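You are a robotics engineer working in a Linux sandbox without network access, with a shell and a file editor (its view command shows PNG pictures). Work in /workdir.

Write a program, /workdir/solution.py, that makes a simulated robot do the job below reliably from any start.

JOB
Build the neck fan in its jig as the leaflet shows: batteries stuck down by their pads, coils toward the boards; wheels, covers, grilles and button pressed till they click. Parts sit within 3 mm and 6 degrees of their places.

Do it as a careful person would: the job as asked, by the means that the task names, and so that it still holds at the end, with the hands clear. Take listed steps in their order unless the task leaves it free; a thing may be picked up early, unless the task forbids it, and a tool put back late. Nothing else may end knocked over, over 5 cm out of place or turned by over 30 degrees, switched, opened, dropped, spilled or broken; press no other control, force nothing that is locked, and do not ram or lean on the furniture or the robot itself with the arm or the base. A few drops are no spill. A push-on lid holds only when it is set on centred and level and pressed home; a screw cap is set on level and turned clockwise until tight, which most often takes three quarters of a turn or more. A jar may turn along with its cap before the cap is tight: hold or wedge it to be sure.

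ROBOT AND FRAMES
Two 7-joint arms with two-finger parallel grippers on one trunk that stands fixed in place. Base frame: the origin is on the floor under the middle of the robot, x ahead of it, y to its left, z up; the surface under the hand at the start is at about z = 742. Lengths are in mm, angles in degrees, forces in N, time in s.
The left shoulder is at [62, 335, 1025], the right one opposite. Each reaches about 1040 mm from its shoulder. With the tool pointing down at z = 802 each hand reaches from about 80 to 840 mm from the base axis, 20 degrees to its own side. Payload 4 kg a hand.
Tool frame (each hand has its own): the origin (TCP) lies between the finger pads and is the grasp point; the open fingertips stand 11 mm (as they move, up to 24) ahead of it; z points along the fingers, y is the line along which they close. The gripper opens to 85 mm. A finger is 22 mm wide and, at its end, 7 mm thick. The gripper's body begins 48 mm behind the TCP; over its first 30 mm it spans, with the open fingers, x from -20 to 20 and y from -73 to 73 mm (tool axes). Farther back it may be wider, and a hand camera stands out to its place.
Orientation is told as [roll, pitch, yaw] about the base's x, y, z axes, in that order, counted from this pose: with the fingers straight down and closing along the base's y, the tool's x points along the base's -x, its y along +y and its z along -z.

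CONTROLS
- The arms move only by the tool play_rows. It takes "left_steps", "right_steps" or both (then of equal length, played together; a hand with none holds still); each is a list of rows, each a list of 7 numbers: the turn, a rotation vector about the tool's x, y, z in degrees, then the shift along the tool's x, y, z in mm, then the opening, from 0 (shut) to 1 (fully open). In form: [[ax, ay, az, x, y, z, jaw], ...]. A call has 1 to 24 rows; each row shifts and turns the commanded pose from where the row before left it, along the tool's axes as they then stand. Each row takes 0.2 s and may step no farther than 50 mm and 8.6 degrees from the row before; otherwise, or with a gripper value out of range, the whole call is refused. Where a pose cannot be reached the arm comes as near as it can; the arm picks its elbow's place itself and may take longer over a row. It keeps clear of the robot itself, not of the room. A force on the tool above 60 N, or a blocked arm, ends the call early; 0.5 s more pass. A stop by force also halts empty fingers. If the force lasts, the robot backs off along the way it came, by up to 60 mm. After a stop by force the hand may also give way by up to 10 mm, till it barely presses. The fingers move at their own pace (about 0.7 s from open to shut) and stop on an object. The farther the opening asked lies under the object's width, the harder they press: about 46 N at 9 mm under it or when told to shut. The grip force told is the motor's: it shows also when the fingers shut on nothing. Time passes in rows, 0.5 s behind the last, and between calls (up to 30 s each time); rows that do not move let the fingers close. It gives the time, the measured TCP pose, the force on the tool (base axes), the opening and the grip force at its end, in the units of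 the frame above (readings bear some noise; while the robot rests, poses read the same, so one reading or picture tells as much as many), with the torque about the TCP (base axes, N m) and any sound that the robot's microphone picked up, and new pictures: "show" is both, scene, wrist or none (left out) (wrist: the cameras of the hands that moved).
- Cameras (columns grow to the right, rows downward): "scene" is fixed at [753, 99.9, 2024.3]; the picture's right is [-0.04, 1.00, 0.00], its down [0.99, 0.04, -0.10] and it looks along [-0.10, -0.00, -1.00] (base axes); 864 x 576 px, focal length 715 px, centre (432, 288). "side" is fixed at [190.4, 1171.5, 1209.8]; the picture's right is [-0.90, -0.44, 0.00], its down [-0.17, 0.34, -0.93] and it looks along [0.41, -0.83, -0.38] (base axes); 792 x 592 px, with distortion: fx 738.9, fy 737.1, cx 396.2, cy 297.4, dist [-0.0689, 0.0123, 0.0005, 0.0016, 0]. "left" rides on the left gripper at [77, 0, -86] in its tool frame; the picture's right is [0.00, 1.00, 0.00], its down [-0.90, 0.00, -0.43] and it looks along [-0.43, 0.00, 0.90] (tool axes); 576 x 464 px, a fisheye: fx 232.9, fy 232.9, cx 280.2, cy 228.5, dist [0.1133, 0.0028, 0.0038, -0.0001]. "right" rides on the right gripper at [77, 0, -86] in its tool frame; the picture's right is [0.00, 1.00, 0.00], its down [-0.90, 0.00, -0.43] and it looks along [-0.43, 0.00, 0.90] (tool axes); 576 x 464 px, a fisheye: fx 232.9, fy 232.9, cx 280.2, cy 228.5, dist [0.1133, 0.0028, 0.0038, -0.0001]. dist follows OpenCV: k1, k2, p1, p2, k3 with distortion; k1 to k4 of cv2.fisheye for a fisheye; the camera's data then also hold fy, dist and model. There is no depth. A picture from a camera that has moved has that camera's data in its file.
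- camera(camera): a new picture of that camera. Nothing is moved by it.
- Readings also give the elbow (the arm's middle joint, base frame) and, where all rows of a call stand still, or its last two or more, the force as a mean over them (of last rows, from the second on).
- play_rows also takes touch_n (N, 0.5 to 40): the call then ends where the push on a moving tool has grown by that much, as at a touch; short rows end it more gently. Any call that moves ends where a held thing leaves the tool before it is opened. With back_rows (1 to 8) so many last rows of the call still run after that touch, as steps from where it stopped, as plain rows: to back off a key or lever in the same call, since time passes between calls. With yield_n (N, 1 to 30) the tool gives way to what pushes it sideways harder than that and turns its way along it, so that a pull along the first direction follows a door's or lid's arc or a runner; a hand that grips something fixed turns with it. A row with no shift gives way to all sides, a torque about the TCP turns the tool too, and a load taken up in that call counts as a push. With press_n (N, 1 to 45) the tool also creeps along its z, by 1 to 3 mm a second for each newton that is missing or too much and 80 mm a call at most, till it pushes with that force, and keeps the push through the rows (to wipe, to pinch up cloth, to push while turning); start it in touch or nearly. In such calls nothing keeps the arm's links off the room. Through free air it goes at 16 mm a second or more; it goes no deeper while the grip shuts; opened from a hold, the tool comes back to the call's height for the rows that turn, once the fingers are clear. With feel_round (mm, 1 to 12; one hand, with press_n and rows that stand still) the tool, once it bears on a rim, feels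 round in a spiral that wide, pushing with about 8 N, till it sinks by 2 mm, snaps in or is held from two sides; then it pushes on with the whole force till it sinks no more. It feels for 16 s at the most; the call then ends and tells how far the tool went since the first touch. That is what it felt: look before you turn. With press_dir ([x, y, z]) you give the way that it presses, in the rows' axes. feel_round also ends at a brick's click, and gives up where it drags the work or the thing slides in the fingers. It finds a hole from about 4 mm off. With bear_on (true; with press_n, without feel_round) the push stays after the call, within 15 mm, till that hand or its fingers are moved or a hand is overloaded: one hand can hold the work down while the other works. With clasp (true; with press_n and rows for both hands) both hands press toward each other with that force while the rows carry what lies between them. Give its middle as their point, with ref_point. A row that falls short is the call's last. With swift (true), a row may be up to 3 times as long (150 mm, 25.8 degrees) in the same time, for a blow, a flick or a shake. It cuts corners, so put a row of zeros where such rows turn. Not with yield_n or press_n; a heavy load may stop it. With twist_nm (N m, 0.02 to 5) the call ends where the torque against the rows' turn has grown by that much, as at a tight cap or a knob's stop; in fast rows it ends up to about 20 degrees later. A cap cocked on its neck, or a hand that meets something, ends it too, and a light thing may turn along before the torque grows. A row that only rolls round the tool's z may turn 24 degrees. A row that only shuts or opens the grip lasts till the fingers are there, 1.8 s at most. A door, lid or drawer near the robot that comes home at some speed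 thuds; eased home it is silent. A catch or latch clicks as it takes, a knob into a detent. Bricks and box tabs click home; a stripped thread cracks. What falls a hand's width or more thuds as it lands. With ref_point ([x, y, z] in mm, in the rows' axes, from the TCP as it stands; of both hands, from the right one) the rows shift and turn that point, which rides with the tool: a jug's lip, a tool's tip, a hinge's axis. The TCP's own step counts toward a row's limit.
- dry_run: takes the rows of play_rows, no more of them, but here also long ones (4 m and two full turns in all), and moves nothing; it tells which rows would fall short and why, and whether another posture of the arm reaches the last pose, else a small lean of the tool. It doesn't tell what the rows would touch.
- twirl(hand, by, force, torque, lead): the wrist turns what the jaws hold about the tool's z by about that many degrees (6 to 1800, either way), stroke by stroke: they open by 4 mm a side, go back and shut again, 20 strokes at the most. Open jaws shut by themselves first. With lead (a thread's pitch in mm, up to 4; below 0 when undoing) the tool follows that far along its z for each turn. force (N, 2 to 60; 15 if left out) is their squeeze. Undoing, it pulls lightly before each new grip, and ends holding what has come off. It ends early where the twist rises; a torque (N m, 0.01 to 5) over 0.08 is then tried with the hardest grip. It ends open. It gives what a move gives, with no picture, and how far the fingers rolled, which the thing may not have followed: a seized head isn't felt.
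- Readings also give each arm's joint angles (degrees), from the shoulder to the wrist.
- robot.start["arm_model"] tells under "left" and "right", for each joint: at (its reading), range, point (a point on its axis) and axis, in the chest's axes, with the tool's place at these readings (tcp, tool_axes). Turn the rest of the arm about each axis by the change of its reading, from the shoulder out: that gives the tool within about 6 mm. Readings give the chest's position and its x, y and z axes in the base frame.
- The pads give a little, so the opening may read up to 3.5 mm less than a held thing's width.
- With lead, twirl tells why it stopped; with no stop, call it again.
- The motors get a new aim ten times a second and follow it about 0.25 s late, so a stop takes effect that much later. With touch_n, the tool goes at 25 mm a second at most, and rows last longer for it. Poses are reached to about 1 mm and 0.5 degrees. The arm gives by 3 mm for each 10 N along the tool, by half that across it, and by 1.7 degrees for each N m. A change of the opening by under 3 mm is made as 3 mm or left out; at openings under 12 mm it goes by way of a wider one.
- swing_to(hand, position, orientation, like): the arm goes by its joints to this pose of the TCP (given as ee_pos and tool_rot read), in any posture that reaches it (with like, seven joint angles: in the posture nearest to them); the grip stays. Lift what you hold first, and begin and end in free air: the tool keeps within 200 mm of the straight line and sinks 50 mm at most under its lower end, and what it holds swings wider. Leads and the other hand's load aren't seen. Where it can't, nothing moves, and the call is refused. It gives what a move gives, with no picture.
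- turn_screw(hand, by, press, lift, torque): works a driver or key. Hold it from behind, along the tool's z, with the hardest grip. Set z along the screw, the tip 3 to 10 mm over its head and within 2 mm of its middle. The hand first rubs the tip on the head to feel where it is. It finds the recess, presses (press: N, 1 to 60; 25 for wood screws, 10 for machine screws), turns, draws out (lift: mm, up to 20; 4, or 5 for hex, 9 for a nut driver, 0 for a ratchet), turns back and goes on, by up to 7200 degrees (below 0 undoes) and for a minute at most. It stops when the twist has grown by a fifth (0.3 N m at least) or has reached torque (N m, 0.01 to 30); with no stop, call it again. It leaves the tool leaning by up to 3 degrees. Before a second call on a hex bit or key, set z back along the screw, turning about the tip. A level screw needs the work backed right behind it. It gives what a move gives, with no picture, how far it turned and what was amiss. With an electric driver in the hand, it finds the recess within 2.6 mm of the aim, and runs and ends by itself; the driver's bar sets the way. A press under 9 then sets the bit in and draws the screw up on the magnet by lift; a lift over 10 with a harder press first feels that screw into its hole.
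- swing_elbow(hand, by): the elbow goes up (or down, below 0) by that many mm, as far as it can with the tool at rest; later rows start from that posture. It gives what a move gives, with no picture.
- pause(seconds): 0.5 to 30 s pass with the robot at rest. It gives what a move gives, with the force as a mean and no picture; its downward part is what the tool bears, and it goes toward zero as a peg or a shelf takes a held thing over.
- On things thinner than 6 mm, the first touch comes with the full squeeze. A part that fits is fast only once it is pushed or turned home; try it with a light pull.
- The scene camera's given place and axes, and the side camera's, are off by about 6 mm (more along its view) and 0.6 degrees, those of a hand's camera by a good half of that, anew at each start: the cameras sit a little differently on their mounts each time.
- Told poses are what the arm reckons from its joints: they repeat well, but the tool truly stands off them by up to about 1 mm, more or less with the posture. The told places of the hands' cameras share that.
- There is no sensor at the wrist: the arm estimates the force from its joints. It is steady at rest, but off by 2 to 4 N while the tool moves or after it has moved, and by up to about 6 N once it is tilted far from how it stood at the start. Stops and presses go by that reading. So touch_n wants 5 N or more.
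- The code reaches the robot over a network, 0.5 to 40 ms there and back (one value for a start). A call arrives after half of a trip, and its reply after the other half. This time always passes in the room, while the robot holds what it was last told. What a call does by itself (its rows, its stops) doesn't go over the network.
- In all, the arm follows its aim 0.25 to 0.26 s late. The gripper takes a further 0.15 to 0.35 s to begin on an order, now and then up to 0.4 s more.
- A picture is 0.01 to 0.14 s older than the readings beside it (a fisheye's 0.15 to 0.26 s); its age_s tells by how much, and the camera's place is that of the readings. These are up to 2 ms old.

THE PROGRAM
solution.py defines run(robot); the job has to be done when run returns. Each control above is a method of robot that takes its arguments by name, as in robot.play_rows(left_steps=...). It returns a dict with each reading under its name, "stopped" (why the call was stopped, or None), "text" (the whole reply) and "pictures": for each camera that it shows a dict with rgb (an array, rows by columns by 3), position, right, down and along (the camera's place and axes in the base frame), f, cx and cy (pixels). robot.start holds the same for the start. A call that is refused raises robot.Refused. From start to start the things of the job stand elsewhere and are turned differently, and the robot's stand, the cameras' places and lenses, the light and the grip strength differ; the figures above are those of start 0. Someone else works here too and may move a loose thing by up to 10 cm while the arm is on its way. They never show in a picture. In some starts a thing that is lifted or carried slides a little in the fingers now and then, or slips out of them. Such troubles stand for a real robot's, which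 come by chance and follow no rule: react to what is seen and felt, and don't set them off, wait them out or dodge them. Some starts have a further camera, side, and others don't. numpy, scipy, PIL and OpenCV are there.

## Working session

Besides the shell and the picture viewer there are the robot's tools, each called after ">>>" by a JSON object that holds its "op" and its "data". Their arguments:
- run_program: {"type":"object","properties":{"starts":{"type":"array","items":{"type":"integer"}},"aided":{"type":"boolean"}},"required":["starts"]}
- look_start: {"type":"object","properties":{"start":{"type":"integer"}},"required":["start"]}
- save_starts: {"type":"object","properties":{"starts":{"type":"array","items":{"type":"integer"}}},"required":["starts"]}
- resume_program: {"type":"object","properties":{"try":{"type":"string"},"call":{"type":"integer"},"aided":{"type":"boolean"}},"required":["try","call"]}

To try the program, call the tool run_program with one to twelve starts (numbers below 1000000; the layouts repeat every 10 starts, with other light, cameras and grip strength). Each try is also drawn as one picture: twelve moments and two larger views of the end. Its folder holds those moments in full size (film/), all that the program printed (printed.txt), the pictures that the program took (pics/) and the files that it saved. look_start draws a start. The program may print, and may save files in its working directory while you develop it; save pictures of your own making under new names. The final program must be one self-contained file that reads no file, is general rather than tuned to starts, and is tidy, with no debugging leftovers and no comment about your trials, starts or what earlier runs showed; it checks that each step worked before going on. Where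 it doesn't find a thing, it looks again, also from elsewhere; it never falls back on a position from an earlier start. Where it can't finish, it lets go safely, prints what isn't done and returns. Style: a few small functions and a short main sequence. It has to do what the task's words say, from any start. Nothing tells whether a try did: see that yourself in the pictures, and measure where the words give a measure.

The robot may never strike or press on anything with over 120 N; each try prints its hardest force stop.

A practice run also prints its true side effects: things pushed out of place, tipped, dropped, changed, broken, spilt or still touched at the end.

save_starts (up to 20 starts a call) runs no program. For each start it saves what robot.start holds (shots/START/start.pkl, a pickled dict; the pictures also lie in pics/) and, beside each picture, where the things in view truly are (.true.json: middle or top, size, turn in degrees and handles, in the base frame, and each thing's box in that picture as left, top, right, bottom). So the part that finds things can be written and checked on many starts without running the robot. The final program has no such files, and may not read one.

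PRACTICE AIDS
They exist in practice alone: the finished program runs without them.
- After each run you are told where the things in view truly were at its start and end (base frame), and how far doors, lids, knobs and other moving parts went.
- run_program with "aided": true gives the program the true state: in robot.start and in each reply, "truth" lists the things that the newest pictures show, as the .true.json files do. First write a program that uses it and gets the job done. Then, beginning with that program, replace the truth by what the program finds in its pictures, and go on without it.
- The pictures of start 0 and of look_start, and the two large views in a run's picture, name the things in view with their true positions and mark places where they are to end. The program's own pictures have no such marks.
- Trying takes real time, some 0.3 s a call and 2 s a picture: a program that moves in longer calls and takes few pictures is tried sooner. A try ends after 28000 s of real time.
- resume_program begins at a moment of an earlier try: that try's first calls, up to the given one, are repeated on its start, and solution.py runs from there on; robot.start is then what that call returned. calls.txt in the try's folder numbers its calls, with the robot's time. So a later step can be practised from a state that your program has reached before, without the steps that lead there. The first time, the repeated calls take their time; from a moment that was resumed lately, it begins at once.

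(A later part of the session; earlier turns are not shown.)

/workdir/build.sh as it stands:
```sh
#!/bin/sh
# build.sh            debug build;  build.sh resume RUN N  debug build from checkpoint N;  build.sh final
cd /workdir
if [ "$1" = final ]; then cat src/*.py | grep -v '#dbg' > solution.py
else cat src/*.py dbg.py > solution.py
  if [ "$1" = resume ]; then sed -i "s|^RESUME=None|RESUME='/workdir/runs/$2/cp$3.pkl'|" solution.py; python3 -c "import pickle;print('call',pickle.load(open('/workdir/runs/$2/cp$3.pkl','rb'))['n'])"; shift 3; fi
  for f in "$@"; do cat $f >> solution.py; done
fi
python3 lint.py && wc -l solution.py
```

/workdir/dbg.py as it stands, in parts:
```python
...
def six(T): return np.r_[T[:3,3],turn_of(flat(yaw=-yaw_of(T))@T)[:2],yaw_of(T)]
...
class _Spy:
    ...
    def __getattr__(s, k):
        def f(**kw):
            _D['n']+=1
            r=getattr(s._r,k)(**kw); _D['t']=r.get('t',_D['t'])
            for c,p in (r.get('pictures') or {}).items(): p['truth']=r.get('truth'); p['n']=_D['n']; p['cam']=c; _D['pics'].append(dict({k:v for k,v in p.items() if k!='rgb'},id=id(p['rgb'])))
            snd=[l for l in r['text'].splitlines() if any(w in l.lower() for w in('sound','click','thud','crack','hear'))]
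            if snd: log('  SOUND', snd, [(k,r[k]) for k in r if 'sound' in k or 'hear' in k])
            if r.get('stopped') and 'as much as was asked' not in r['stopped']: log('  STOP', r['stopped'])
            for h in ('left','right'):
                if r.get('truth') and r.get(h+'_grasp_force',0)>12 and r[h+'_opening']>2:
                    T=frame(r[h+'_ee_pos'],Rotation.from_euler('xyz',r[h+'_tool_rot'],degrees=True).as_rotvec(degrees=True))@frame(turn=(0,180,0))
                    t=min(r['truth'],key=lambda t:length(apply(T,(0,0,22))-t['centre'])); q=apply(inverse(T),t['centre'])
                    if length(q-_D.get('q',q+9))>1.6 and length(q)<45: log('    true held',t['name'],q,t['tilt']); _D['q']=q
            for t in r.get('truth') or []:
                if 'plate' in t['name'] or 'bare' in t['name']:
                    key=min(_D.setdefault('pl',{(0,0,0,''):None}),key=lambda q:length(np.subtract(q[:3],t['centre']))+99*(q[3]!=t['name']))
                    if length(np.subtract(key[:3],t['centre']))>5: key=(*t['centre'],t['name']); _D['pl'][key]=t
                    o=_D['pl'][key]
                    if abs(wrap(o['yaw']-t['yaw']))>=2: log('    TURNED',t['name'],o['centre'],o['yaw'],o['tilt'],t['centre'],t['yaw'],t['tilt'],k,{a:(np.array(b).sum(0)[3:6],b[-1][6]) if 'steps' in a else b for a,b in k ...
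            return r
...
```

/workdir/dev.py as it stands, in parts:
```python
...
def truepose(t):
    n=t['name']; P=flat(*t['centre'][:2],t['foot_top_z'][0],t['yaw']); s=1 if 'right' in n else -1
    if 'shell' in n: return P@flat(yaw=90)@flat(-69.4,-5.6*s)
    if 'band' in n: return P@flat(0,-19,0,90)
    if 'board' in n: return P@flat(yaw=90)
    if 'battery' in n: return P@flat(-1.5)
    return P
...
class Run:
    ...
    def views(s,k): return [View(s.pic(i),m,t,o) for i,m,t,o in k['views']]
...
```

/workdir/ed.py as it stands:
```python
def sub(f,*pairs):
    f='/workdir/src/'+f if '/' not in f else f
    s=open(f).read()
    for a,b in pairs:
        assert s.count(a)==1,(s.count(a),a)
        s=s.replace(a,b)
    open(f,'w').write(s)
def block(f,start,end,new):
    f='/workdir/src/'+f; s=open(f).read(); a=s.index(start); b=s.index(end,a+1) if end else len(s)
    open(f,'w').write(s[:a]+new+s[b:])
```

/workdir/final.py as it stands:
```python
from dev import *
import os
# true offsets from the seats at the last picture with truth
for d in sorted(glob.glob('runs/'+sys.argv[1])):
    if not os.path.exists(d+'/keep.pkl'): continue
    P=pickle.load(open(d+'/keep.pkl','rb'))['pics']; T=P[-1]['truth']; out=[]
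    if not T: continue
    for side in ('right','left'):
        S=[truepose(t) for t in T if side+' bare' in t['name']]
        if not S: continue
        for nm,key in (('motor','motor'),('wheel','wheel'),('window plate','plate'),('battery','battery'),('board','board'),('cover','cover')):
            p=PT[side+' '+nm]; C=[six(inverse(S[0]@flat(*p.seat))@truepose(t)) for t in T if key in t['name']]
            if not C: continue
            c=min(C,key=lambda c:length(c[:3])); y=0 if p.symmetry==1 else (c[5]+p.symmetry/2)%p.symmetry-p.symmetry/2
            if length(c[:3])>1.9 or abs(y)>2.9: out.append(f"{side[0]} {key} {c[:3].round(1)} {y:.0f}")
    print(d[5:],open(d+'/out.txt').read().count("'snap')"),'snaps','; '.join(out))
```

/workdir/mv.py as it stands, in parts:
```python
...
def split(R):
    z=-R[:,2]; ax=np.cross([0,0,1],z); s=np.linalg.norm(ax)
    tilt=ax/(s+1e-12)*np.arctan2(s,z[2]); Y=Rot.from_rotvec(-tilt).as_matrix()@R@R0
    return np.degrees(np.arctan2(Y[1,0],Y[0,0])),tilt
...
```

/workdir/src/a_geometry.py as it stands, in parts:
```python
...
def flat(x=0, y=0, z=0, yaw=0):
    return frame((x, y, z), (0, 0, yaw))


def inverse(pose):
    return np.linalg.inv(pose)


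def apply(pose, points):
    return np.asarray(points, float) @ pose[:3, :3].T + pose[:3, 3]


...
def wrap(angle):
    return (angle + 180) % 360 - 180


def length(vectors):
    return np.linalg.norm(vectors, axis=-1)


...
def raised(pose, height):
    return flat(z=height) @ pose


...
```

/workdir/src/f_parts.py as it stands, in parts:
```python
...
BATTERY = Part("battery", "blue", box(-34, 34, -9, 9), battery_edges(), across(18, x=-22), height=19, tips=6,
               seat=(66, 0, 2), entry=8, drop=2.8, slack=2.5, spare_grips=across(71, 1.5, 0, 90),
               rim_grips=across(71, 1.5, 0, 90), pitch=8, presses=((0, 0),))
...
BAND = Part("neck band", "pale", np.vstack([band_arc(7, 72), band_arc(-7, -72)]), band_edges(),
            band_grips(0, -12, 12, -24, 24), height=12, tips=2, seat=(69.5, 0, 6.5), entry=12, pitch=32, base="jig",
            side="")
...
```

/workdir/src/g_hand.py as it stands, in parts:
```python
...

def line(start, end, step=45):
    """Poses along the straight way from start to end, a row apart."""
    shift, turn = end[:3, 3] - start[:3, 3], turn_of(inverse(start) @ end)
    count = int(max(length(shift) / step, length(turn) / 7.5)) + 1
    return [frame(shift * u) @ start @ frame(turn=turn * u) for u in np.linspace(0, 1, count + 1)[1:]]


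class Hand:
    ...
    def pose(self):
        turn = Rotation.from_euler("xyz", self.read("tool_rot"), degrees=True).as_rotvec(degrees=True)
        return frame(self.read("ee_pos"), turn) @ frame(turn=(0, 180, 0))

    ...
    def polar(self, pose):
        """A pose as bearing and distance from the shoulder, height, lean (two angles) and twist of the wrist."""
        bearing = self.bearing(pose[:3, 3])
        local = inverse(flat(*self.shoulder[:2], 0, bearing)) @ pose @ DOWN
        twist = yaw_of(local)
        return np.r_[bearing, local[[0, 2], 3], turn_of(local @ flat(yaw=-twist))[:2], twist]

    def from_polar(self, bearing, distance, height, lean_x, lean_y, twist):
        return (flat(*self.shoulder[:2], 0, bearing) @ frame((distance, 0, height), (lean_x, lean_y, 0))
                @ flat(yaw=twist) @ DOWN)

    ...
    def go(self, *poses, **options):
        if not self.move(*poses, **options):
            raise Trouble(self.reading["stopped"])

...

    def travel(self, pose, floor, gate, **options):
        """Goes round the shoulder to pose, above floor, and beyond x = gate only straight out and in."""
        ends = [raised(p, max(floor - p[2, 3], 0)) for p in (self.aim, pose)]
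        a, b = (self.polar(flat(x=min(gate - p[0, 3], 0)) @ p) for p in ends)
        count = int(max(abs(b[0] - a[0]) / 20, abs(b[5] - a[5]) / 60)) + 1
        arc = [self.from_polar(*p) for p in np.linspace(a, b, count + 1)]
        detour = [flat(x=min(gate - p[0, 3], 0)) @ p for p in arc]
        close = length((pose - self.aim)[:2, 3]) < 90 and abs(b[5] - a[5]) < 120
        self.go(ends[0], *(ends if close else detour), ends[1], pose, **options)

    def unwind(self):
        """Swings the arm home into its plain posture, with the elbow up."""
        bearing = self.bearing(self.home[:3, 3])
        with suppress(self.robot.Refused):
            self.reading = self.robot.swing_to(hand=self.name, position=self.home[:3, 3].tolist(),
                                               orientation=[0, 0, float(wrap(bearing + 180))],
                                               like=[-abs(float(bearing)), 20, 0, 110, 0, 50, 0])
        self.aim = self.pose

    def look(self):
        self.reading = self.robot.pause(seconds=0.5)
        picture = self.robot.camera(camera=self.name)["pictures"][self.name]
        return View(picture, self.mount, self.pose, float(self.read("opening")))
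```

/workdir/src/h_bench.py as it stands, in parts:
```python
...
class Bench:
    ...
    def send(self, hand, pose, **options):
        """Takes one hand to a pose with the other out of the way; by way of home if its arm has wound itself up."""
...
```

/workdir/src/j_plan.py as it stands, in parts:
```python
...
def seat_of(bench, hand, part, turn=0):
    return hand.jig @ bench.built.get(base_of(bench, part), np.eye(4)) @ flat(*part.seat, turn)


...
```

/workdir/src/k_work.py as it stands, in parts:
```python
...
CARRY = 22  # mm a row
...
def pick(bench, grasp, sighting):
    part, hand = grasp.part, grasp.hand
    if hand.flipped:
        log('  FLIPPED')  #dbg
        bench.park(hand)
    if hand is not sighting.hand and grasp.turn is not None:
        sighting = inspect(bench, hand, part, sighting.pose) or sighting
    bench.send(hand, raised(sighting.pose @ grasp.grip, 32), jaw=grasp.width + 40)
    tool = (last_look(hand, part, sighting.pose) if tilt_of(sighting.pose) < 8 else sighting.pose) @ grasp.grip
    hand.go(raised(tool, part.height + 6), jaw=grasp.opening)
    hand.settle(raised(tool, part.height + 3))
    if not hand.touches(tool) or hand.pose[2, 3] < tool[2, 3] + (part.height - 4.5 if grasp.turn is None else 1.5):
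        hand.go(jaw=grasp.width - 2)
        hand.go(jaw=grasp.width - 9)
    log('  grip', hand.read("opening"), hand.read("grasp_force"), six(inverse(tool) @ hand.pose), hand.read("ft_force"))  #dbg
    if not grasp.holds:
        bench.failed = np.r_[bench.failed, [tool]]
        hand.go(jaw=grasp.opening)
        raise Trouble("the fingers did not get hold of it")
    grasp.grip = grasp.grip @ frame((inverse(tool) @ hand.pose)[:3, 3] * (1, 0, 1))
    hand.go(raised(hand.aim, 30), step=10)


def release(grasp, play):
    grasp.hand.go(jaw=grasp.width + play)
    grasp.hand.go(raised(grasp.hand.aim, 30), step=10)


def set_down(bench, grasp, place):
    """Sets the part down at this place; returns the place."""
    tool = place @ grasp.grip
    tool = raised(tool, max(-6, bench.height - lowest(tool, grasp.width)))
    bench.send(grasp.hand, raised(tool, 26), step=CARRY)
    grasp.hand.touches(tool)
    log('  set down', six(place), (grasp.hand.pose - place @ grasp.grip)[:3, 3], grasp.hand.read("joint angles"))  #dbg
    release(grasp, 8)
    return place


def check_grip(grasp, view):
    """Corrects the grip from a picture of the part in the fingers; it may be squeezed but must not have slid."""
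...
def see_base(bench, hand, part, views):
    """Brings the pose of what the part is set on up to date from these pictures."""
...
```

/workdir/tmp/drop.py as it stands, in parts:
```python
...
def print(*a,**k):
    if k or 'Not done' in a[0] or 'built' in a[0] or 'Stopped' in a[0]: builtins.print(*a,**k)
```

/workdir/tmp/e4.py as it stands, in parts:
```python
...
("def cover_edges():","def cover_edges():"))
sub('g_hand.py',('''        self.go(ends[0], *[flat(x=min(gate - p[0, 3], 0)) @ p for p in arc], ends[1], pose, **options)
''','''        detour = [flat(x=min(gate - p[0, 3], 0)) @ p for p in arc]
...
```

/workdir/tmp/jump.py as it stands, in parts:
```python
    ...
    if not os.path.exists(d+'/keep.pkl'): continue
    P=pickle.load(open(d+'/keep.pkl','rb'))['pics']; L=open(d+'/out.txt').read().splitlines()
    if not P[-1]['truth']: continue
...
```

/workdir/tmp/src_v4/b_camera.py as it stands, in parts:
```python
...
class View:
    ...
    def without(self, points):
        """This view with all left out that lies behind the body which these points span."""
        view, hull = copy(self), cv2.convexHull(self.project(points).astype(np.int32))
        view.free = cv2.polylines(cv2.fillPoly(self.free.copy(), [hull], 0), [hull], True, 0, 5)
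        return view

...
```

```bash
cd /workdir && python3 - <<'EOF'
from dev import *
for run,pos,sd in (('036_start69',(573,173),'left'),('036_start66',(543,120),'right'),('036_start62',(551,126),'left'),('035_start52',(551,127),'left')):
    r=Run(run); last=None; o=[]
    for p in r.pics:
        S=[t for t in p['truth'] if sd+' bare' in t['name']]
        for t in p['truth'] or []:
            if 'plate' in t['name'] and length(np.subtract(t['centre'][:2],pos))<8 and S:
                c=np.r_[t['centre'],t['yaw'],t['tilt'],t['foot_top_z'],S[0]['centre'][:2]].astype(int).tolist()
                if c!=last: last=c; o.append((p['n'],c))
    print(run,str(o).replace(', ',' ')); print([l.split()[0][1:]+' '+l.split('PART')[1].strip() for l in open(r.dir+'/out.txt') if 'PART' in l][12:])
EOF
grep -n "def plate_edges" -A10 src/c_shapes.py
```

```text
036_start69 [(415 [572 172 777 -174 0 772 782 641 174]) (425 [572 173 768 -175 0 763 773 641 174]) (558 [572 173 768 -175 0 763 773 641 173]) (577 [572 173 768 -175 0 763 773 641 174]) (692 [572 172 768 -175 0 763 773 641 173]) (756 [574 172 768 -175 0 763 773 643 173]) (857 [576 172 770 -174 7 761 778 641 173]) (1115 [576 172 770 -174 7 761 778 641 174]) (1133 [574 173 769 -175 6 762 776 641 174])]
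['698 neck band', '762 right cover', '823 left cover', '881 right button', '979 right grille', '1079 left grille']
036_start66 [(379 [542 119 787 -178 0 782 791 614 127]) (389 [544 119 778 -179 0 773 782 614 127]) (485 [542 120 778 -179 0 773 782 611 128]) (662 [543 120 778 -179 0 773 782 612 127]) (740 [543 120 778 -179 0 773 782 612 128]) (793 [543 120 778 -179 0 773 782 613 128]) (942 [544 119 778 -173 0 773 782 614 128]) (959 [544 119 778 -173 0 773 782 613 128]) (1039 [544 119 778 -173 0 773 782 613 127]) (1056 [543 120 778 -173 0 773 782 612 127])]
['707 neck band', '746 right cover', '815 left cover', '891 right button', '965 right grille', '1062 left grille']
036_start62 [(456 [551 126 778 -92 0 773 783 620 117]) (465 [551 126 769 -92 0 764 773 620 117]) (564 [551 126 769 -92 0 764 773 620 118]) (583 [550 127 769 -92 0 764 773 620 118]) (715 [550 127 769 -93 0 764 773 620 117]) (783 [552 126 769 -93 0 764 773 621 117]) (896 [550 126 769 -95 0 764 773 620 117]) (914 [550 126 769 -95 0 764 773 620 118])]
['721 neck band', '789 right cover', '860 left cover', '920 right button', '978 right grille', '1037 left grille']
035_start52 [(447 [549 126 780 -93 0 775 785 620 117]) (457 [551 126 770 -93 0 765 775 620 117]) (560 [551 126 770 -92 0 765 775 620 118]) (578 [551 126 770 -92 0 765 775 620 117]) (764 [552 126 770 -98 0 765 775 621 117]) (783 [552 126 770 -98 0 765 775 621 116]) (792 [551 127 770 -99 0 765 775 620 117]) (904 [551 127 770 -98 0 765 775 620 117])]
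['732 neck band', '798 right cover', '867 left cover', '927 right button', '986 right grille', '1045 left grille']
76:def plate_edges():
77-    window = np.vstack([[(3, 8)], ring(15.4, 0, 0, 78.7, 11.3), [(8, 3)]])
78-    windows = [edge(window @ flat(yaw=a)[:2, :2], 2, LIGHT) for a in (0, 90, 180, 270)]
79-    return [edge(ring(25.4), 1.9, LIGHT, step=2), np.vstack(windows)]
80-
81-
82-def plate_marks():
83-    return [edge(ring(6.5), 9.6, LIGHT, step=0.3), from_below(*plate_edges(), z=0)]
84-
85-
86-def battery_edges():
```

```bash
cd /workdir && python3 - <<'EOF'
from ed import *
block('g_hand.py','    def travel(','    def unwind(','''    def travel(self, pose, floor, gate, load=((0, 0, 0),), **options):
        """Goes round the shoulder to pose, above floor, and beyond x = gate only straight out and in."""
        def high(pose):
            return raised(pose, max(floor - pose[2, 3], floor - HANG - apply(pose, load)[:, 2].min(), 0))

        def near(pose):
            return flat(x=min(gate - pose[0, 3], 0)) @ pose

        ends = [high(self.aim), high(pose)]
        a, b = (self.polar(near(end)) for end in ends)
        count = int(max(abs(b[0] - a[0]) / 20, abs(b[5] - a[5]) / 60)) + 1
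        arc = [high(near(self.from_polar(*between))) for between in np.linspace(a, b, count + 1)]
        close = length((pose - self.aim)[:2, 3]) < 90 and abs(b[5] - a[5]) < 120
        self.go(ends[0], *(ends if close else arc), ends[1], pose, **options)

''')
sub('g_hand.py',("\n\n\ndef line(","\nHANG = 32  # how far under the TCP a load may hang before the hand carries it higher\n\n\ndef line("))
sub('k_work.py',('''def release(''','''def bring(bench, grasp, tool):
    bench.send(grasp.hand, tool, load=apply(inverse(grasp.grip), grasp.part.body), step=CARRY)


def release('''),
("bench.send(grasp.hand, raised(tool, 26), step=CARRY)","bring(bench, grasp, raised(tool, 26))"),
('''    part, hand = grasp.part, grasp.hand
    bench.send(hand, raised(seat_of(bench, hand, part, grasp.turn) @ grasp.grip, part.entry + 6), step=CARRY)
    view = hand.look()
    check_grip(grasp, view)
    see_base(bench, hand, part, [view.without(apply(view.tool @ inverse(grasp.grip), part.body))])
''','''    part, hand, views = grasp.part, grasp.hand, []
    for aside in (60, 0) if part.name == "cover" else (0,):  # from straight above, a cover hides its shell
        shift = flat(0, aside * hand.side, part.entry + 6 + aside / 3)
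        bring(bench, grasp, shift @ seat_of(bench, hand, part, grasp.turn) @ grasp.grip)
        views.append(hand.look())
    check_grip(grasp, views[-1])
    see_base(bench, hand, part, [view.without(apply(view.tool @ inverse(grasp.grip), part.body)) for view in views])
'''))
sub('f_parts.py',("seat=(69.5, 0, 6.5)","seat=(68.8, 0, 6.5)"),("seat=(66, 0, 2)","seat=(66.5, 0, 2)"))
sub('/workdir/dbg.py',("if abs(wrap(o['yaw']-t['yaw']))>=2:","if abs(wrap(o['yaw']-t['yaw']))>=2 or abs(o['tilt']-t['tilt'])>=2:"),("if 'plate' in t['name'] or 'bare' in t['name']:","if 'plate' in t['name'] or 'board' in t['name']:"))
sub('/workdir/final.py',("C=[six(inverse(S[0]@flat(*p.seat))@truepose(t))","C=[np.r_[six(inverse(S[0]@flat(*p.seat))@truepose(t)),t['tilt']]"),("abs(y)>2.9:","abs(y)>2.9 or c[6]>2:"),("{y:.0f}\")","{y:.0f} tilt {c[6]:.0f}\")"))
EOF
./build.sh; cat src/d_fit.py | sed -n 30,92p; python3 final.py '03[356]*' | grep -v "snaps $" | cut -c1-200
```

```text
1478 solution.py
    way = unit(view.project(apply(pose, (points + 0.1 * tangents)[seen])) - pixels)
    return points[seen], pixels, np.c_[-way[:, 1], way[:, 0]], channel[seen]


def match(edges, pose, view, reach):
    """Seeks each contour point along its normal, up to reach pixels away."""
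    points, pixels, normals, channel = visible_contour(edges, pose, view)
    steps = np.arange(-reach - 1.5, reach + 1.6, 0.5)
    profile = view.sample(channel, pixels[:, None] + steps[:, None] * normals[:, None])
    drop = -2 * gaussian_filter1d(profile, 1.2, axis=1, order=1, mode="nearest")
    peaks = np.where((drop >= np.roll(drop, 1, 1)) & (drop > np.roll(drop, -1, 1)), drop, 0)
    best = np.argmax((peaks * np.exp(-(steps / reach) ** 2))[:, 2:-2], axis=1) + 2
    a, b, c = (drop[np.arange(len(best)), best + k] for k in (-1, 0, 1))
    shift = steps[best] + np.clip(0.25 * (c - a) / np.maximum(2 * b - a - c, 1e-6), -0.5, 0.5)
    weights = np.clip((peaks[np.arange(len(best)), best] - 2) / 8, 0, 1)
    return Match(view, points, pixels + shift[:, None] * normals, normals, weights)


def solve(misses, weights, x, spread, scale):
    """Least squares in which misses far above scale count little and x is held to within spread of zero."""
    for _ in range(2):
        now = misses(x)
        slopes = np.array([(misses(x + nudge) - now) / 1e-3 for nudge in np.eye(len(x)) * 1e-3]).T
        step = np.zeros(len(x))
        for _ in range(8):
            trust = weights / (max(scale, 0.7) ** 2 * (1 + ((now + slopes @ step) / scale) ** 2))
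            step = -np.linalg.solve(slopes.T * trust @ slopes + np.diag(spread ** -2.0),
                                    slopes.T * trust @ now + x / spread ** 2)
        x = x + step
    return x


def adjust(edges, views, place, x, spread, reaches):
    """Tunes x till the model at place(x, view) lies on the pictures; also tells the share of its contour found."""
    x, spread = np.r_[x, 0], np.r_[spread, 0.15]
    for reach in reaches:
        matches = [match(edges, place(x, view), view, reach) for view in views]
        weights = np.concatenate([m.weights for m in matches])

        def misses(x):
            return np.concatenate([m.misses(place(x, m.view), x[-1]) for m in matches])

        x = solve(misses, weights, x, spread, reach / 4)
    return x, np.sum(weights * (np.abs(misses(x)) < 1)) / max(len(weights), 20)


def fit(edges, views, pose, spread, reaches=(5, 3, 2)):
    """The pose of a model in these pictures, and the share of its contour that was found.

    spread is how far it may be from the given pose: along, then about its own x, y and z.
    """
    x, share = adjust(edges, views, lambda x, view: pose @ frame(x[:3], x[3:6]), np.zeros(6), spread, reaches)
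    return pose @ frame(x[:3], x[3:6]), share


def fit_mount(edges, views, pose):
    """The pose of a level model of known height, how the camera sits on its mount, and the share found."""
    def place(x, view):
        return view.pose @ inverse(view.told @ frame(x[3:6], x[6:9])) @ pose @ flat(*x[:2], 0, x[2])

    x, share = adjust(edges, views, place, np.zeros(9), (10, 10, 3, 5, 5, 5, 1, 1, 1), (16, 12, 8, 5, 3, 2))
    return pose @ flat(*x[:2], 0, x[2]), frame(x[3:6], x[6:9]), share

033_start32 2 snaps r board [123.7 401.5 -21.6] -152 tilt 0; r cover [ -41.7 -149.   -30. ] -151 tilt 0; l board [128.5 253.9 -21.6] -153 tilt 0; l cover [ 35.2 212.1 -30. ] 6 tilt 0
033_start36 7 snaps l plate [-0.5  0.6  1.3] 8 tilt 0
033_start40 7 snaps r plate [ 1.3 -1.3  1.3] -4 tilt 0; l battery [-2.1 -0.2  0. ] 0 tilt 0; l board [-1.   0.8  0.4] 3 tilt 0
033_start44 7 snaps l battery [-1.9  0.2  0. ] 0 tilt 0
033_start47 7 snaps r board [ 2.3  0.6 -0.6] 0 tilt 1
035_start50 7 snaps l battery [-2.   0.8  0. ] 0 tilt 0
035_start51 7 snaps l battery [-2.4  0.5  0. ] 0 tilt 0
035_start52 7 snaps l plate [-0.   0.8  0.3] -5 tilt 0; l battery [-1.9  0.3  0. ] -1 tilt 0; l board [0.2 1.3 0.4] -3 tilt 0
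035_start56 7 snaps l board [1.4 1.4 0.4] 0 tilt 0
035_start59 7 snaps r plate [ 0.5 -1.4  1.3] 0 tilt 0
036_start62 7 snaps l plate [-0.9 -1.3  1.3] -2 tilt 0; l battery [-1.9  0.2  0. ] 0 tilt 0
036_start63 7 snaps r battery [-1.9 -0.2  0. ] 0 tilt 0
036_start64 7 snaps l battery [-1.9  0.2  0. ] 0 tilt 0
036_start65 7 snaps l plate [ 1.4 -0.6  1.3] 0 tilt 0
036_start66 7 snaps r plate [0.2 1.  1.3] 5 tilt 0; r battery [-1.8  0.7  0. ] -1 tilt 0
036_start68 7 snaps r plate [ 1.6 -0.5  1.3] 4 tilt 0; r board [1.3 0.7 0.4] 6 tilt 1
036_start69 7 snaps l plate [ 2.6 -0.8 -0.7] 0 tilt 6; l board [0.8 0.6 0.4] 3 tilt 0
```

>>> {"op": "run_program", "data": {"starts": [70,71,72,73,74,75,76,77,78,79], "aided": true}}

```text
start 70: the program ran to its end; ended at 2048 s after 1189 calls; force stops 0; side effects: none; picture: runs/038_start70/film.png
truly, at the start (base frame, mm): left bare shell middle [642.0, 320.0, 761.0], turned -84.0 degrees; blower motor middle [472.0, 174.0, 756.0], turned 168.0 degrees; window plate middle [697.0, 605.0, 754.0], turned -142.0 degrees; padded battery middle [870.0, -159.0, 759.0], turned 140.0 degrees; charging board middle [853.0, 471.0, 754.0], turned -64.0 degrees; right bare shell middle [710.0, -54.0, 761.0], turned -84.0 degrees; blower motor middle [744.0, -302.0, 756.0], turned 34.0 degrees; window plate middle [596.0, -311.0, 754.0], turned 5.0 degrees; padded battery middle [708.0, -377.0, 759.0], turned 131.0 degrees; control board middle [735.0, -242.0, 754.0], turned -55.0 degrees; neck band middle [575.0, 409.0, 756.0], turned -163.0 degrees; blower wheel middle [594.0, 691.0, 756.0], turned -60.0 degrees; left shell cover middle [352.0, 285.0, 757.0], turned -170.0 degrees; blue intake grille middle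 [711.0, 413.0, 754.0], turned -76.0 degrees; blower wheel middle [958.0, -304.0, 756.0], turned 148.0 degrees; right shell cover middle [699.0, -154.0, 759.0], turned -89.0 degrees
truly, at the end (base frame, mm): left bare shell middle [649.0, 200.0, 773.0], turned -83.0 degrees; blower motor middle [580.0, 197.0, 770.0], turned -171.0 degrees; window plate middle [580.0, 197.0, 786.0], turned -85.0 degrees; padded battery middle [646.0, 207.0, 773.0], turned 7.0 degrees; charging board middle [703.0, 209.0, 776.0], turned -83.0 degrees; right bare shell middle [664.0, 63.0, 773.0], turned -84.0 degrees; blower motor middle [596.0, 50.0, 770.0], turned 40.0 degrees; window plate middle [595.0, 49.0, 786.0], turned 6.0 degrees; padded battery middle [663.0, 57.0, 773.0], turned 6.0 degrees; control board middle [719.0, 66.0, 776.0], turned -84.0 degrees; neck band middle [758.0, 143.0, 774.0], turned -84.0 degrees; blower wheel middle [580.0, 197.0, 774.0], turned -84.0 degrees; left shell cover middle [649.0, 200.0, 787.0], turned -83.0 degrees; blue intake grille middle [580.0, 197.0, 796.0], turned -70.0 degrees; blower wheel middle [596.0, 50.0, 774.0], turned 169.0 degrees; right shell cover middle [664.0, 63.0, 789.0], turned -84.0 degrees
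left window plate: it slipped out of the fingers
The neck fan is built.

start 71: the program ran to its end; ended at 1896 s after 1142 calls; force stops 0; side effects: none; picture: runs/038_start71/film.png
truly, at the start (base frame, mm): left bare shell middle [418.0, 155.0, 759.0], turned -158.0 degrees; blower motor middle [579.0, 688.0, 755.0], turned -60.0 degrees; window plate middle [677.0, 533.0, 753.0], turned -22.0 degrees; padded battery middle [760.0, -316.0, 758.0], turned -157.0 degrees; charging board middle [658.0, 428.0, 753.0], turned -59.0 degrees; right bare shell middle [615.0, 27.0, 759.0], turned -89.0 degrees; blower motor middle [423.0, 14.0, 755.0], turned 44.0 degrees; window plate middle [809.0, -296.0, 753.0], turned 10.0 degrees; padded battery middle [500.0, -133.0, 758.0], turned -85.0 degrees; control board middle [681.0, -251.0, 753.0], turned -76.0 degrees; neck band middle [808.0, 689.0, 754.0], turned -9.0 degrees; blower wheel middle [526.0, 468.0, 755.0], turned -76.0 degrees; left shell cover middle [408.0, 411.0, 756.0], turned 20.0 degrees; blue intake grille middle [577.0, 627.0, 753.0], turned 14.0 degrees; blower wheel middle [600.0, -181.0, 755.0], turned 53.0 degrees; right shell cover middle [649.0, -66.0, 757.0], turned -85.0 degrees
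truly, at the end (base frame, mm): left bare shell middle [615.0, 280.0, 771.0], turned -88.0 degrees; blower motor middle [546.0, 283.0, 769.0], turned -89.0 degrees; window plate middle [545.0, 283.0, 785.0], turned -88.0 degrees; padded battery middle [613.0, 285.0, 772.0], turned 2.0 degrees; charging board middle [670.0, 284.0, 775.0], turned -88.0 degrees; right bare shell middle [620.0, 141.0, 771.0], turned -88.0 degrees; blower motor middle [551.0, 132.0, 769.0], turned 90.0 degrees; window plate middle [551.0, 133.0, 785.0], turned 2.0 degrees; padded battery middle [618.0, 135.0, 772.0], turned 2.0 degrees; control board middle [674.0, 140.0, 775.0], turned -88.0 degrees; neck band middle [720.0, 214.0, 772.0], turned -88.0 degrees; blower wheel middle [546.0, 283.0, 772.0], turned -89.0 degrees; left shell cover middle [615.0, 280.0, 786.0], turned -88.0 degrees; blue intake grille middle [546.0, 283.0, 795.0], turned -14.0 degrees; blower wheel middle [551.0, 132.0, 772.0], turned 35.0 degrees; right shell cover middle [620.0, 141.0, 787.0], turned -88.0 degrees
left shell: it slid in the fingers
left window plate: it slipped out of the fingers
left cover: it slipped out of the fingers
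The neck fan is built.

start 72: the program ran to its end; ended at 1813 s after 1112 calls; force stops 0; side effects: none; picture: runs/038_start72/film.png
truly, at the start (base frame, mm): left bare shell middle [651.0, 231.0, 751.0], turned -91.0 degrees; blower motor middle [380.0, 192.0, 747.0], turned 41.0 degrees; window plate middle [514.0, 421.0, 745.0], turned -79.0 degrees; padded battery middle [783.0, -432.0, 749.0], turned 64.0 degrees; charging board middle [812.0, 367.0, 745.0], turned 115.0 degrees; right bare shell middle [405.0, 48.0, 751.0], turned -166.0 degrees; blower motor middle [628.0, -125.0, 747.0], turned -77.0 degrees; window plate middle [716.0, -142.0, 745.0], turned 160.0 degrees; padded battery middle [628.0, -384.0, 749.0], turned 78.0 degrees; control board middle [874.0, -197.0, 745.0], turned -147.0 degrees; neck band middle [801.0, 494.0, 746.0], turned -87.0 degrees; blower wheel middle [890.0, 331.0, 746.0], turned 62.0 degrees; left shell cover middle [663.0, 335.0, 747.0], turned -86.0 degrees; blue intake grille middle [587.0, 442.0, 744.0], turned -15.0 degrees; blower wheel middle [462.0, -340.0, 746.0], turned 139.0 degrees; right shell cover middle [434.0, -206.0, 749.0], turned 116.0 degrees
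truly, at the end (base frame, mm): left bare shell middle [620.0, 117.0, 763.0], turned -93.0 degrees; blower motor middle [550.0, 126.0, 761.0], turned -21.0 degrees; window plate middle [550.0, 126.0, 776.0], turned -93.0 degrees; padded battery middle [611.0, -27.0, 763.0], turned -2.0 degrees; charging board middle [674.0, 118.0, 767.0], turned -94.0 degrees; right bare shell middle [613.0, -21.0, 763.0], turned -93.0 degrees; blower motor middle [543.0, -24.0, 761.0], turned -95.0 degrees; window plate middle [543.0, -24.0, 776.0], turned 176.0 degrees; padded battery middle [618.0, 123.0, 763.0], turned -3.0 degrees; control board middle [668.0, -28.0, 767.0], turned -91.0 degrees; neck band middle [719.0, 43.0, 764.0], turned -93.0 degrees; blower wheel middle [550.0, 126.0, 764.0], turned 147.0 degrees; left shell cover middle [620.0, 117.0, 777.0], turned -92.0 degrees; blue intake grille middle [551.0, 126.0, 786.0], turned -32.0 degrees; blower wheel middle [543.0, -24.0, 764.0], turned 140.0 degrees; right shell cover middle [613.0, -21.0, 779.0], turned -93.0 degrees
The neck fan is built.

start 73: the program ran to its end; ended at 1864 s after 1132 calls; force stops 0; side effects: none; picture: runs/038_start73/film.png
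truly, at the start (base frame, mm): left bare shell middle [476.0, 27.0, 759.0], turned -171.0 degrees; blower motor middle [627.0, 367.0, 754.0], turned 133.0 degrees; window plate middle [522.0, 430.0, 752.0], turned 82.0 degrees; padded battery middle [668.0, -307.0, 757.0], turned 59.0 degrees; charging board middle [655.0, 103.0, 752.0], turned -35.0 degrees; right bare shell middle [388.0, -191.0, 759.0], turned 0.0 degrees; blower motor middle [606.0, -471.0, 754.0], turned -168.0 degrees; window plate middle [695.0, -529.0, 752.0], turned -178.0 degrees; padded battery middle [738.0, -215.0, 763.0], turned 91.0 degrees; control board middle [731.0, -315.0, 752.0], turned 169.0 degrees; neck band middle [717.0, 252.0, 754.0], turned -174.0 degrees; blower wheel middle [690.0, 471.0, 754.0], turned 141.0 degrees; left shell cover middle [481.0, 257.0, 755.0], turned -102.0 degrees; blue intake grille middle [932.0, 283.0, 752.0], turned 26.0 degrees; blower wheel middle [815.0, -329.0, 754.0], turned -97.0 degrees; right shell cover middle [391.0, -434.0, 757.0], turned -30.0 degrees
truly, at the end (base frame, mm): left bare shell middle [634.0, 0.0, 771.0], turned -87.0 degrees; blower motor middle [564.0, 2.0, 768.0], turned 137.0 degrees; window plate middle [564.0, 2.0, 784.0], turned 3.0 degrees; padded battery middle [640.0, -144.0, 771.0], turned 3.0 degrees; charging board middle [688.0, 7.0, 774.0], turned -87.0 degrees; right bare shell middle [641.0, -138.0, 771.0], turned -87.0 degrees; blower motor middle [572.0, -148.0, 768.0], turned -170.0 degrees; window plate middle [572.0, -147.0, 784.0], turned -177.0 degrees; padded battery middle [631.0, 6.0, 771.0], turned 3.0 degrees; control board middle [696.0, -139.0, 774.0], turned -88.0 degrees; neck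 band middle [740.0, -64.0, 772.0], turned -87.0 degrees; blower wheel middle [564.0, 2.0, 771.0], turned 129.0 degrees; left shell cover middle [634.0, 0.0, 785.0], turned -87.0 degrees; blue intake grille middle [564.0, 2.0, 794.0], turned -31.0 degrees; blower wheel middle [572.0, -148.0, 771.0], turned -153.0 degrees; right shell cover middle [641.0, -138.0, 787.0], turned -87.0 degrees
right motor: it is no longer where it was
The neck fan is built.

start 74: the program ran to its end; ended at 1666 s after 1032 calls; force stops 0; side effects: none; picture: runs/038_start74/film.png
truly, at the start (base frame, mm): left bare shell middle [693.0, 178.0, 756.0], turned -105.0 degrees; blower motor middle [718.0, 533.0, 752.0], turned 18.0 degrees; window plate middle [498.0, 222.0, 750.0], turned -76.0 degrees; padded battery middle [549.0, -388.0, 755.0], turned 94.0 degrees; charging board middle [849.0, 156.0, 750.0], turned -44.0 degrees; right bare shell middle [447.0, -157.0, 756.0], turned -42.0 degrees; blower motor middle [612.0, -443.0, 752.0], turned 6.0 degrees; window plate middle [630.0, -333.0, 750.0], turned -86.0 degrees; padded battery middle [701.0, -329.0, 755.0], turned -101.0 degrees; control board middle [659.0, -402.0, 750.0], turned -71.0 degrees; neck band middle [844.0, 429.0, 751.0], turned -46.0 degrees; blower wheel middle [371.0, 201.0, 752.0], turned 24.0 degrees; left shell cover middle [752.0, 292.0, 753.0], turned -97.0 degrees; blue intake grille middle [642.0, 422.0, 750.0], turned -158.0 degrees; blower wheel middle [517.0, -494.0, 752.0], turned 31.0 degrees; right shell cover middle [695.0, -200.0, 754.0], turned 62.0 degrees
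truly, at the end (base frame, mm): left bare shell middle [656.0, 52.0, 768.0], turned -93.0 degrees; blower motor middle [587.0, 61.0, 766.0], turned 0.0 degrees; window plate middle [587.0, 61.0, 782.0], turned -92.0 degrees; padded battery middle [646.0, -93.0, 769.0], turned -4.0 degrees; charging board middle [710.0, 52.0, 772.0], turned -93.0 degrees; right bare shell middle [648.0, -87.0, 768.0], turned -93.0 degrees; blower motor middle [579.0, -89.0, 766.0], turned 18.0 degrees; window plate middle [579.0, -89.0, 782.0], turned -93.0 degrees; padded battery middle [654.0, 58.0, 769.0], turned -3.0 degrees; control board middle [703.0, -93.0, 772.0], turned -94.0 degrees; neck band middle [754.0, -24.0, 769.0], turned -93.0 degrees; blower wheel middle [587.0, 61.0, 769.0], turned -39.0 degrees; left shell cover middle [656.0, 52.0, 783.0], turned -94.0 degrees; blue intake grille middle [587.0, 62.0, 792.0], turned -176.0 degrees; blower wheel middle [579.0, -89.0, 769.0], turned 40.0 degrees; right shell cover middle [648.0, -87.0, 784.0], turned -93.0 degrees
left shell: it is no longer where it was
The neck fan is built.

start 75: the program ran to its end; ended at 2046 s after 1184 calls; force stops 0; side effects: none; picture: runs/038_start75/film.png
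truly, at the start (base frame, mm): left bare shell middle [393.0, 328.0, 758.0], turned 94.0 degrees; blower motor middle [660.0, 410.0, 754.0], turned -39.0 degrees; window plate middle [813.0, 596.0, 752.0], turned -64.0 degrees; padded battery middle [442.0, -212.0, 757.0], turned -149.0 degrees; charging board middle [324.0, 549.0, 752.0], turned -62.0 degrees; right bare shell middle [590.0, -28.0, 758.0], turned -90.0 degrees; blower motor middle [489.0, -223.0, 754.0], turned -57.0 degrees; window plate middle [299.0, -28.0, 752.0], turned -62.0 degrees; padded battery middle [726.0, -63.0, 757.0], turned 101.0 degrees; control board middle [690.0, -301.0, 752.0], turned -54.0 degrees; neck band middle [797.0, 408.0, 753.0], turned -41.0 degrees; blower wheel middle [512.0, 677.0, 754.0], turned 132.0 degrees; left shell cover middle [466.0, 467.0, 755.0], turned 106.0 degrees; blue intake grille middle [735.0, 540.0, 752.0], turned 156.0 degrees; blower wheel middle [620.0, -198.0, 754.0], turned -91.0 degrees; right shell cover middle [590.0, -116.0, 756.0], turned -90.0 degrees
truly, at the end (base frame, mm): left bare shell middle [583.0, 230.0, 770.0], turned -90.0 degrees; blower motor middle [513.0, 236.0, 768.0], turned -53.0 degrees; window plate middle [513.0, 236.0, 784.0], turned -180.0 degrees; padded battery middle [581.0, 86.0, 771.0], turned 0.0 degrees; charging board middle [638.0, 234.0, 774.0], turned -92.0 degrees; right bare shell middle [583.0, 91.0, 770.0], turned -90.0 degrees; blower motor middle [514.0, 86.0, 768.0], turned -42.0 degrees; window plate middle [514.0, 86.0, 784.0], turned 0.0 degrees; padded battery middle [581.0, 236.0, 771.0], turned 0.0 degrees; control board middle [639.0, 88.0, 774.0], turned -90.0 degrees; neck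 band middle [685.0, 161.0, 771.0], turned -90.0 degrees; blower wheel middle [513.0, 236.0, 771.0], turned 87.0 degrees; left shell cover middle [583.0, 230.0, 785.0], turned -90.0 degrees; blue intake grille middle [513.0, 235.0, 794.0], turned 141.0 degrees; blower wheel middle [514.0, 86.0, 771.0], turned -111.0 degrees; right shell cover middle [583.0, 91.0, 787.0], turned -90.0 degrees
left shell: it slipped out of the fingers
right board: it is no longer where it was
The neck fan is built.

start 76: the program ran to its end; ended at 2012 s after 1181 calls; force stops 0; side effects: none; picture: runs/038_start76/film.png
truly, at the start (base frame, mm): left bare shell middle [377.0, 143.0, 750.0], turned -173.0 degrees; blower motor middle [607.0, 438.0, 746.0], turned -70.0 degrees; window plate middle [495.0, 473.0, 744.0], turned -122.0 degrees; padded battery middle [577.0, -294.0, 749.0], turned -53.0 degrees; charging board middle [616.0, 625.0, 744.0], turned 22.0 degrees; right bare shell middle [618.0, 8.0, 750.0], turned -94.0 degrees; blower motor middle [748.0, -39.0, 746.0], turned -152.0 degrees; window plate middle [584.0, -187.0, 744.0], turned -174.0 degrees; padded battery middle [695.0, -341.0, 749.0], turned -39.0 degrees; control board middle [662.0, -167.0, 744.0], turned -150.0 degrees; neck band middle [870.0, 635.0, 745.0], turned -24.0 degrees; blower wheel middle [514.0, 688.0, 745.0], turned -16.0 degrees; left shell cover middle [389.0, 585.0, 747.0], turned -75.0 degrees; blue intake grille middle [758.0, 562.0, 744.0], turned -173.0 degrees; blower wheel middle [557.0, -116.0, 745.0], turned -164.0 degrees; right shell cover middle [396.0, -126.0, 748.0], turned -38.0 degrees
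truly, at the end (base frame, mm): left bare shell middle [608.0, 266.0, 762.0], turned -89.0 degrees; blower motor middle [540.0, 270.0, 760.0], turned -84.0 degrees; window plate middle [539.0, 270.0, 775.0], turned -177.0 degrees; padded battery middle [606.0, 272.0, 763.0], turned 1.0 degrees; charging board middle [664.0, 270.0, 766.0], turned -89.0 degrees; right bare shell middle [612.0, 128.0, 762.0], turned -89.0 degrees; blower motor middle [543.0, 121.0, 760.0], turned 178.0 degrees; window plate middle [544.0, 121.0, 775.0], turned 178.0 degrees; padded battery middle [611.0, 122.0, 763.0], turned 1.0 degrees; control board middle [667.0, 126.0, 766.0], turned -87.0 degrees; neck band middle [713.0, 199.0, 763.0], turned -88.0 degrees; blower wheel middle [540.0, 270.0, 763.0], turned -61.0 degrees; left shell cover middle [608.0, 266.0, 777.0], turned -89.0 degrees; blue intake grille middle [539.0, 270.0, 786.0], turned 173.0 degrees; blower wheel middle [543.0, 121.0, 763.0], turned -93.0 degrees; right shell cover middle [612.0, 128.0, 778.0], turned -89.0 degrees
right wheel: it slipped out of the fingers
right grille: it slipped out of the fingers
The neck fan is built.

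start 77: the program ran to its end; ended at 2140 s after 1273 calls; force stops 0; side effects: none; picture: runs/038_start77/film.png
truly, at the start (base frame, mm): left bare shell middle [560.0, 189.0, 758.0], turned 100.0 degrees; blower motor middle [493.0, 486.0, 753.0], turned -47.0 degrees; window plate middle [641.0, 476.0, 751.0], turned 3.0 degrees; padded battery middle [466.0, -243.0, 756.0], turned -165.0 degrees; charging board middle [523.0, 422.0, 751.0], turned 10.0 degrees; right bare shell middle [499.0, -471.0, 758.0], turned -143.0 degrees; blower motor middle [825.0, -302.0, 753.0], turned 23.0 degrees; window plate middle [565.0, -323.0, 751.0], turned -100.0 degrees; padded battery middle [806.0, -484.0, 756.0], turned 108.0 degrees; control board middle [688.0, -434.0, 751.0], turned 110.0 degrees; neck band middle [905.0, 474.0, 753.0], turned -133.0 degrees; blower wheel middle [728.0, 276.0, 753.0], turned 109.0 degrees; left shell cover middle [580.0, 324.0, 754.0], turned -69.0 degrees; blue intake grille middle [765.0, 422.0, 751.0], turned -68.0 degrees; blower wheel middle [419.0, 48.0, 753.0], turned 110.0 degrees; right shell cover middle [702.0, -204.0, 756.0], turned 157.0 degrees
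truly, at the end (base frame, mm): left bare shell middle [620.0, 85.0, 770.0], turned -89.0 degrees; blower motor middle [551.0, 89.0, 767.0], turned -60.0 degrees; window plate middle [551.0, 89.0, 783.0], turned 1.0 degrees; padded battery middle [618.0, 91.0, 770.0], turned 1.0 degrees; charging board middle [675.0, 89.0, 773.0], turned -91.0 degrees; right bare shell middle [623.0, -54.0, 770.0], turned -89.0 degrees; blower motor middle [553.0, -61.0, 767.0], turned -36.0 degrees; window plate middle [554.0, -61.0, 783.0], turned -179.0 degrees; padded battery middle [621.0, -59.0, 770.0], turned 2.0 degrees; control board middle [678.0, -55.0, 773.0], turned -89.0 degrees; neck band middle [724.0, 18.0, 771.0], turned -88.0 degrees; blower wheel middle [551.0, 89.0, 771.0], turned 109.0 degrees; left shell cover middle [620.0, 85.0, 784.0], turned -89.0 degrees; blue intake grille middle [551.0, 89.0, 793.0], turned -67.0 degrees; blower wheel middle [553.0, -61.0, 771.0], turned 68.0 degrees; right shell cover middle [623.0, -54.0, 786.0], turned -88.0 degrees
right window plate: it slipped out of the fingers
right board: it slipped out of the fingers
The neck fan is built.

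start 78: the program ran to its end; ended at 1896 s after 1136 calls; force stops 0; side effects: none; picture: runs/038_start78/film.png
truly, at the start (base frame, mm): left bare shell middle [412.0, 214.0, 759.0], turned 167.0 degrees; blower motor middle [540.0, 548.0, 754.0], turned -108.0 degrees; window plate middle [838.0, 455.0, 752.0], turned 57.0 degrees; padded battery middle [605.0, 112.0, 769.0], turned -92.0 degrees; charging board middle [657.0, 359.0, 752.0], turned 48.0 degrees; right bare shell middle [537.0, -120.0, 759.0], turned -77.0 degrees; blower motor middle [548.0, -281.0, 754.0], turned 165.0 degrees; window plate middle [963.0, -139.0, 752.0], turned -104.0 degrees; padded battery middle [835.0, -305.0, 757.0], turned 165.0 degrees; control board middle [646.0, -242.0, 752.0], turned 158.0 degrees; neck band middle [695.0, 626.0, 754.0], turned -135.0 degrees; blower wheel middle [439.0, 523.0, 754.0], turned -60.0 degrees; left shell cover middle [596.0, 448.0, 755.0], turned -78.0 degrees; blue intake grille middle [754.0, 417.0, 752.0], turned 45.0 degrees; blower wheel middle [537.0, -356.0, 754.0], turned 25.0 degrees; right shell cover middle [769.0, -142.0, 757.0], turned 101.0 degrees
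truly, at the end (base frame, mm): left bare shell middle [619.0, 211.0, 771.0], turned -84.0 degrees; blower motor middle [549.0, 210.0, 768.0], turned -131.0 degrees; window plate middle [549.0, 210.0, 784.0], turned 96.0 degrees; padded battery middle [617.0, 217.0, 771.0], turned 6.0 degrees; charging board middle [673.0, 220.0, 774.0], turned -84.0 degrees; right bare shell middle [632.0, 73.0, 771.0], turned -84.0 degrees; blower motor middle [564.0, 61.0, 768.0], turned 170.0 degrees; window plate middle [564.0, 61.0, 784.0], turned -84.0 degrees; padded battery middle [631.0, 67.0, 771.0], turned 6.0 degrees; control board middle [688.0, 76.0, 774.0], turned -85.0 degrees; neck band middle [727.0, 153.0, 772.0], turned -84.0 degrees; blower wheel middle [549.0, 210.0, 772.0], turned -85.0 degrees; left shell cover middle [619.0, 211.0, 785.0], turned -84.0 degrees; blue intake grille middle [550.0, 210.0, 794.0], turned 51.0 degrees; blower wheel middle [564.0, 61.0, 772.0], turned 31.0 degrees; right shell cover middle [632.0, 73.0, 787.0], turned -85.0 degrees
right cover: it is no longer where it was
The neck fan is built.

start 79: the program ran to its end; ended at 2108 s after 1242 calls; force stops 0; side effects: none; picture: runs/038_start79/film.png
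truly, at the start (base frame, mm): left bare shell middle [668.0, 287.0, 743.0], turned -89.0 degrees; blower motor middle [528.0, 406.0, 739.0], turned 20.0 degrees; window plate middle [633.0, 518.0, 737.0], turned -173.0 degrees; padded battery middle [540.0, -274.0, 741.0], turned 135.0 degrees; charging board middle [527.0, 278.0, 737.0], turned 153.0 degrees; right bare shell middle [741.0, -61.0, 743.0], turned -85.0 degrees; blower motor middle [557.0, -81.0, 739.0], turned 151.0 degrees; window plate middle [560.0, -397.0, 737.0], turned -30.0 degrees; padded battery middle [765.0, -366.0, 741.0], turned -107.0 degrees; control board middle [699.0, -327.0, 737.0], turned -131.0 degrees; neck band middle [830.0, 543.0, 738.0], turned 152.0 degrees; blower wheel middle [705.0, 593.0, 738.0], turned 6.0 degrees; left shell cover middle [713.0, 396.0, 739.0], turned -92.0 degrees; blue intake grille middle [477.0, 523.0, 736.0], turned -18.0 degrees; blower wheel middle [487.0, 32.0, 738.0], turned 85.0 degrees; right shell cover middle [683.0, -170.0, 741.0], turned -93.0 degrees
truly, at the end (base frame, mm): left bare shell middle [641.0, 173.0, 755.0], turned -85.0 degrees; blower motor middle [572.0, 173.0, 753.0], turned 11.0 degrees; window plate middle [572.0, 173.0, 768.0], turned -175.0 degrees; padded battery middle [639.0, 179.0, 755.0], turned 5.0 degrees; charging board middle [696.0, 181.0, 759.0], turned -85.0 degrees; right bare shell middle [654.0, 35.0, 755.0], turned -85.0 degrees; blower motor middle [586.0, 24.0, 753.0], turned 125.0 degrees; window plate middle [586.0, 23.0, 768.0], turned 5.0 degrees; padded battery middle [653.0, 29.0, 755.0], turned 5.0 degrees; control board middle [708.0, 38.0, 759.0], turned -83.0 degrees; neck band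 middle [749.0, 113.0, 756.0], turned -85.0 degrees; blower wheel middle [572.0, 173.0, 756.0], turned -1.0 degrees; left shell cover middle [641.0, 173.0, 769.0], turned -85.0 degrees; blue intake grille middle [572.0, 173.0, 778.0], turned -42.0 degrees; blower wheel middle [586.0, 24.0, 756.0], turned 116.0 degrees; right shell cover middle [654.0, 35.0, 771.0], turned -85.0 degrees
right grille: it slipped out of the fingers
right grille: it slipped out of the fingers
The neck fan is built.
```

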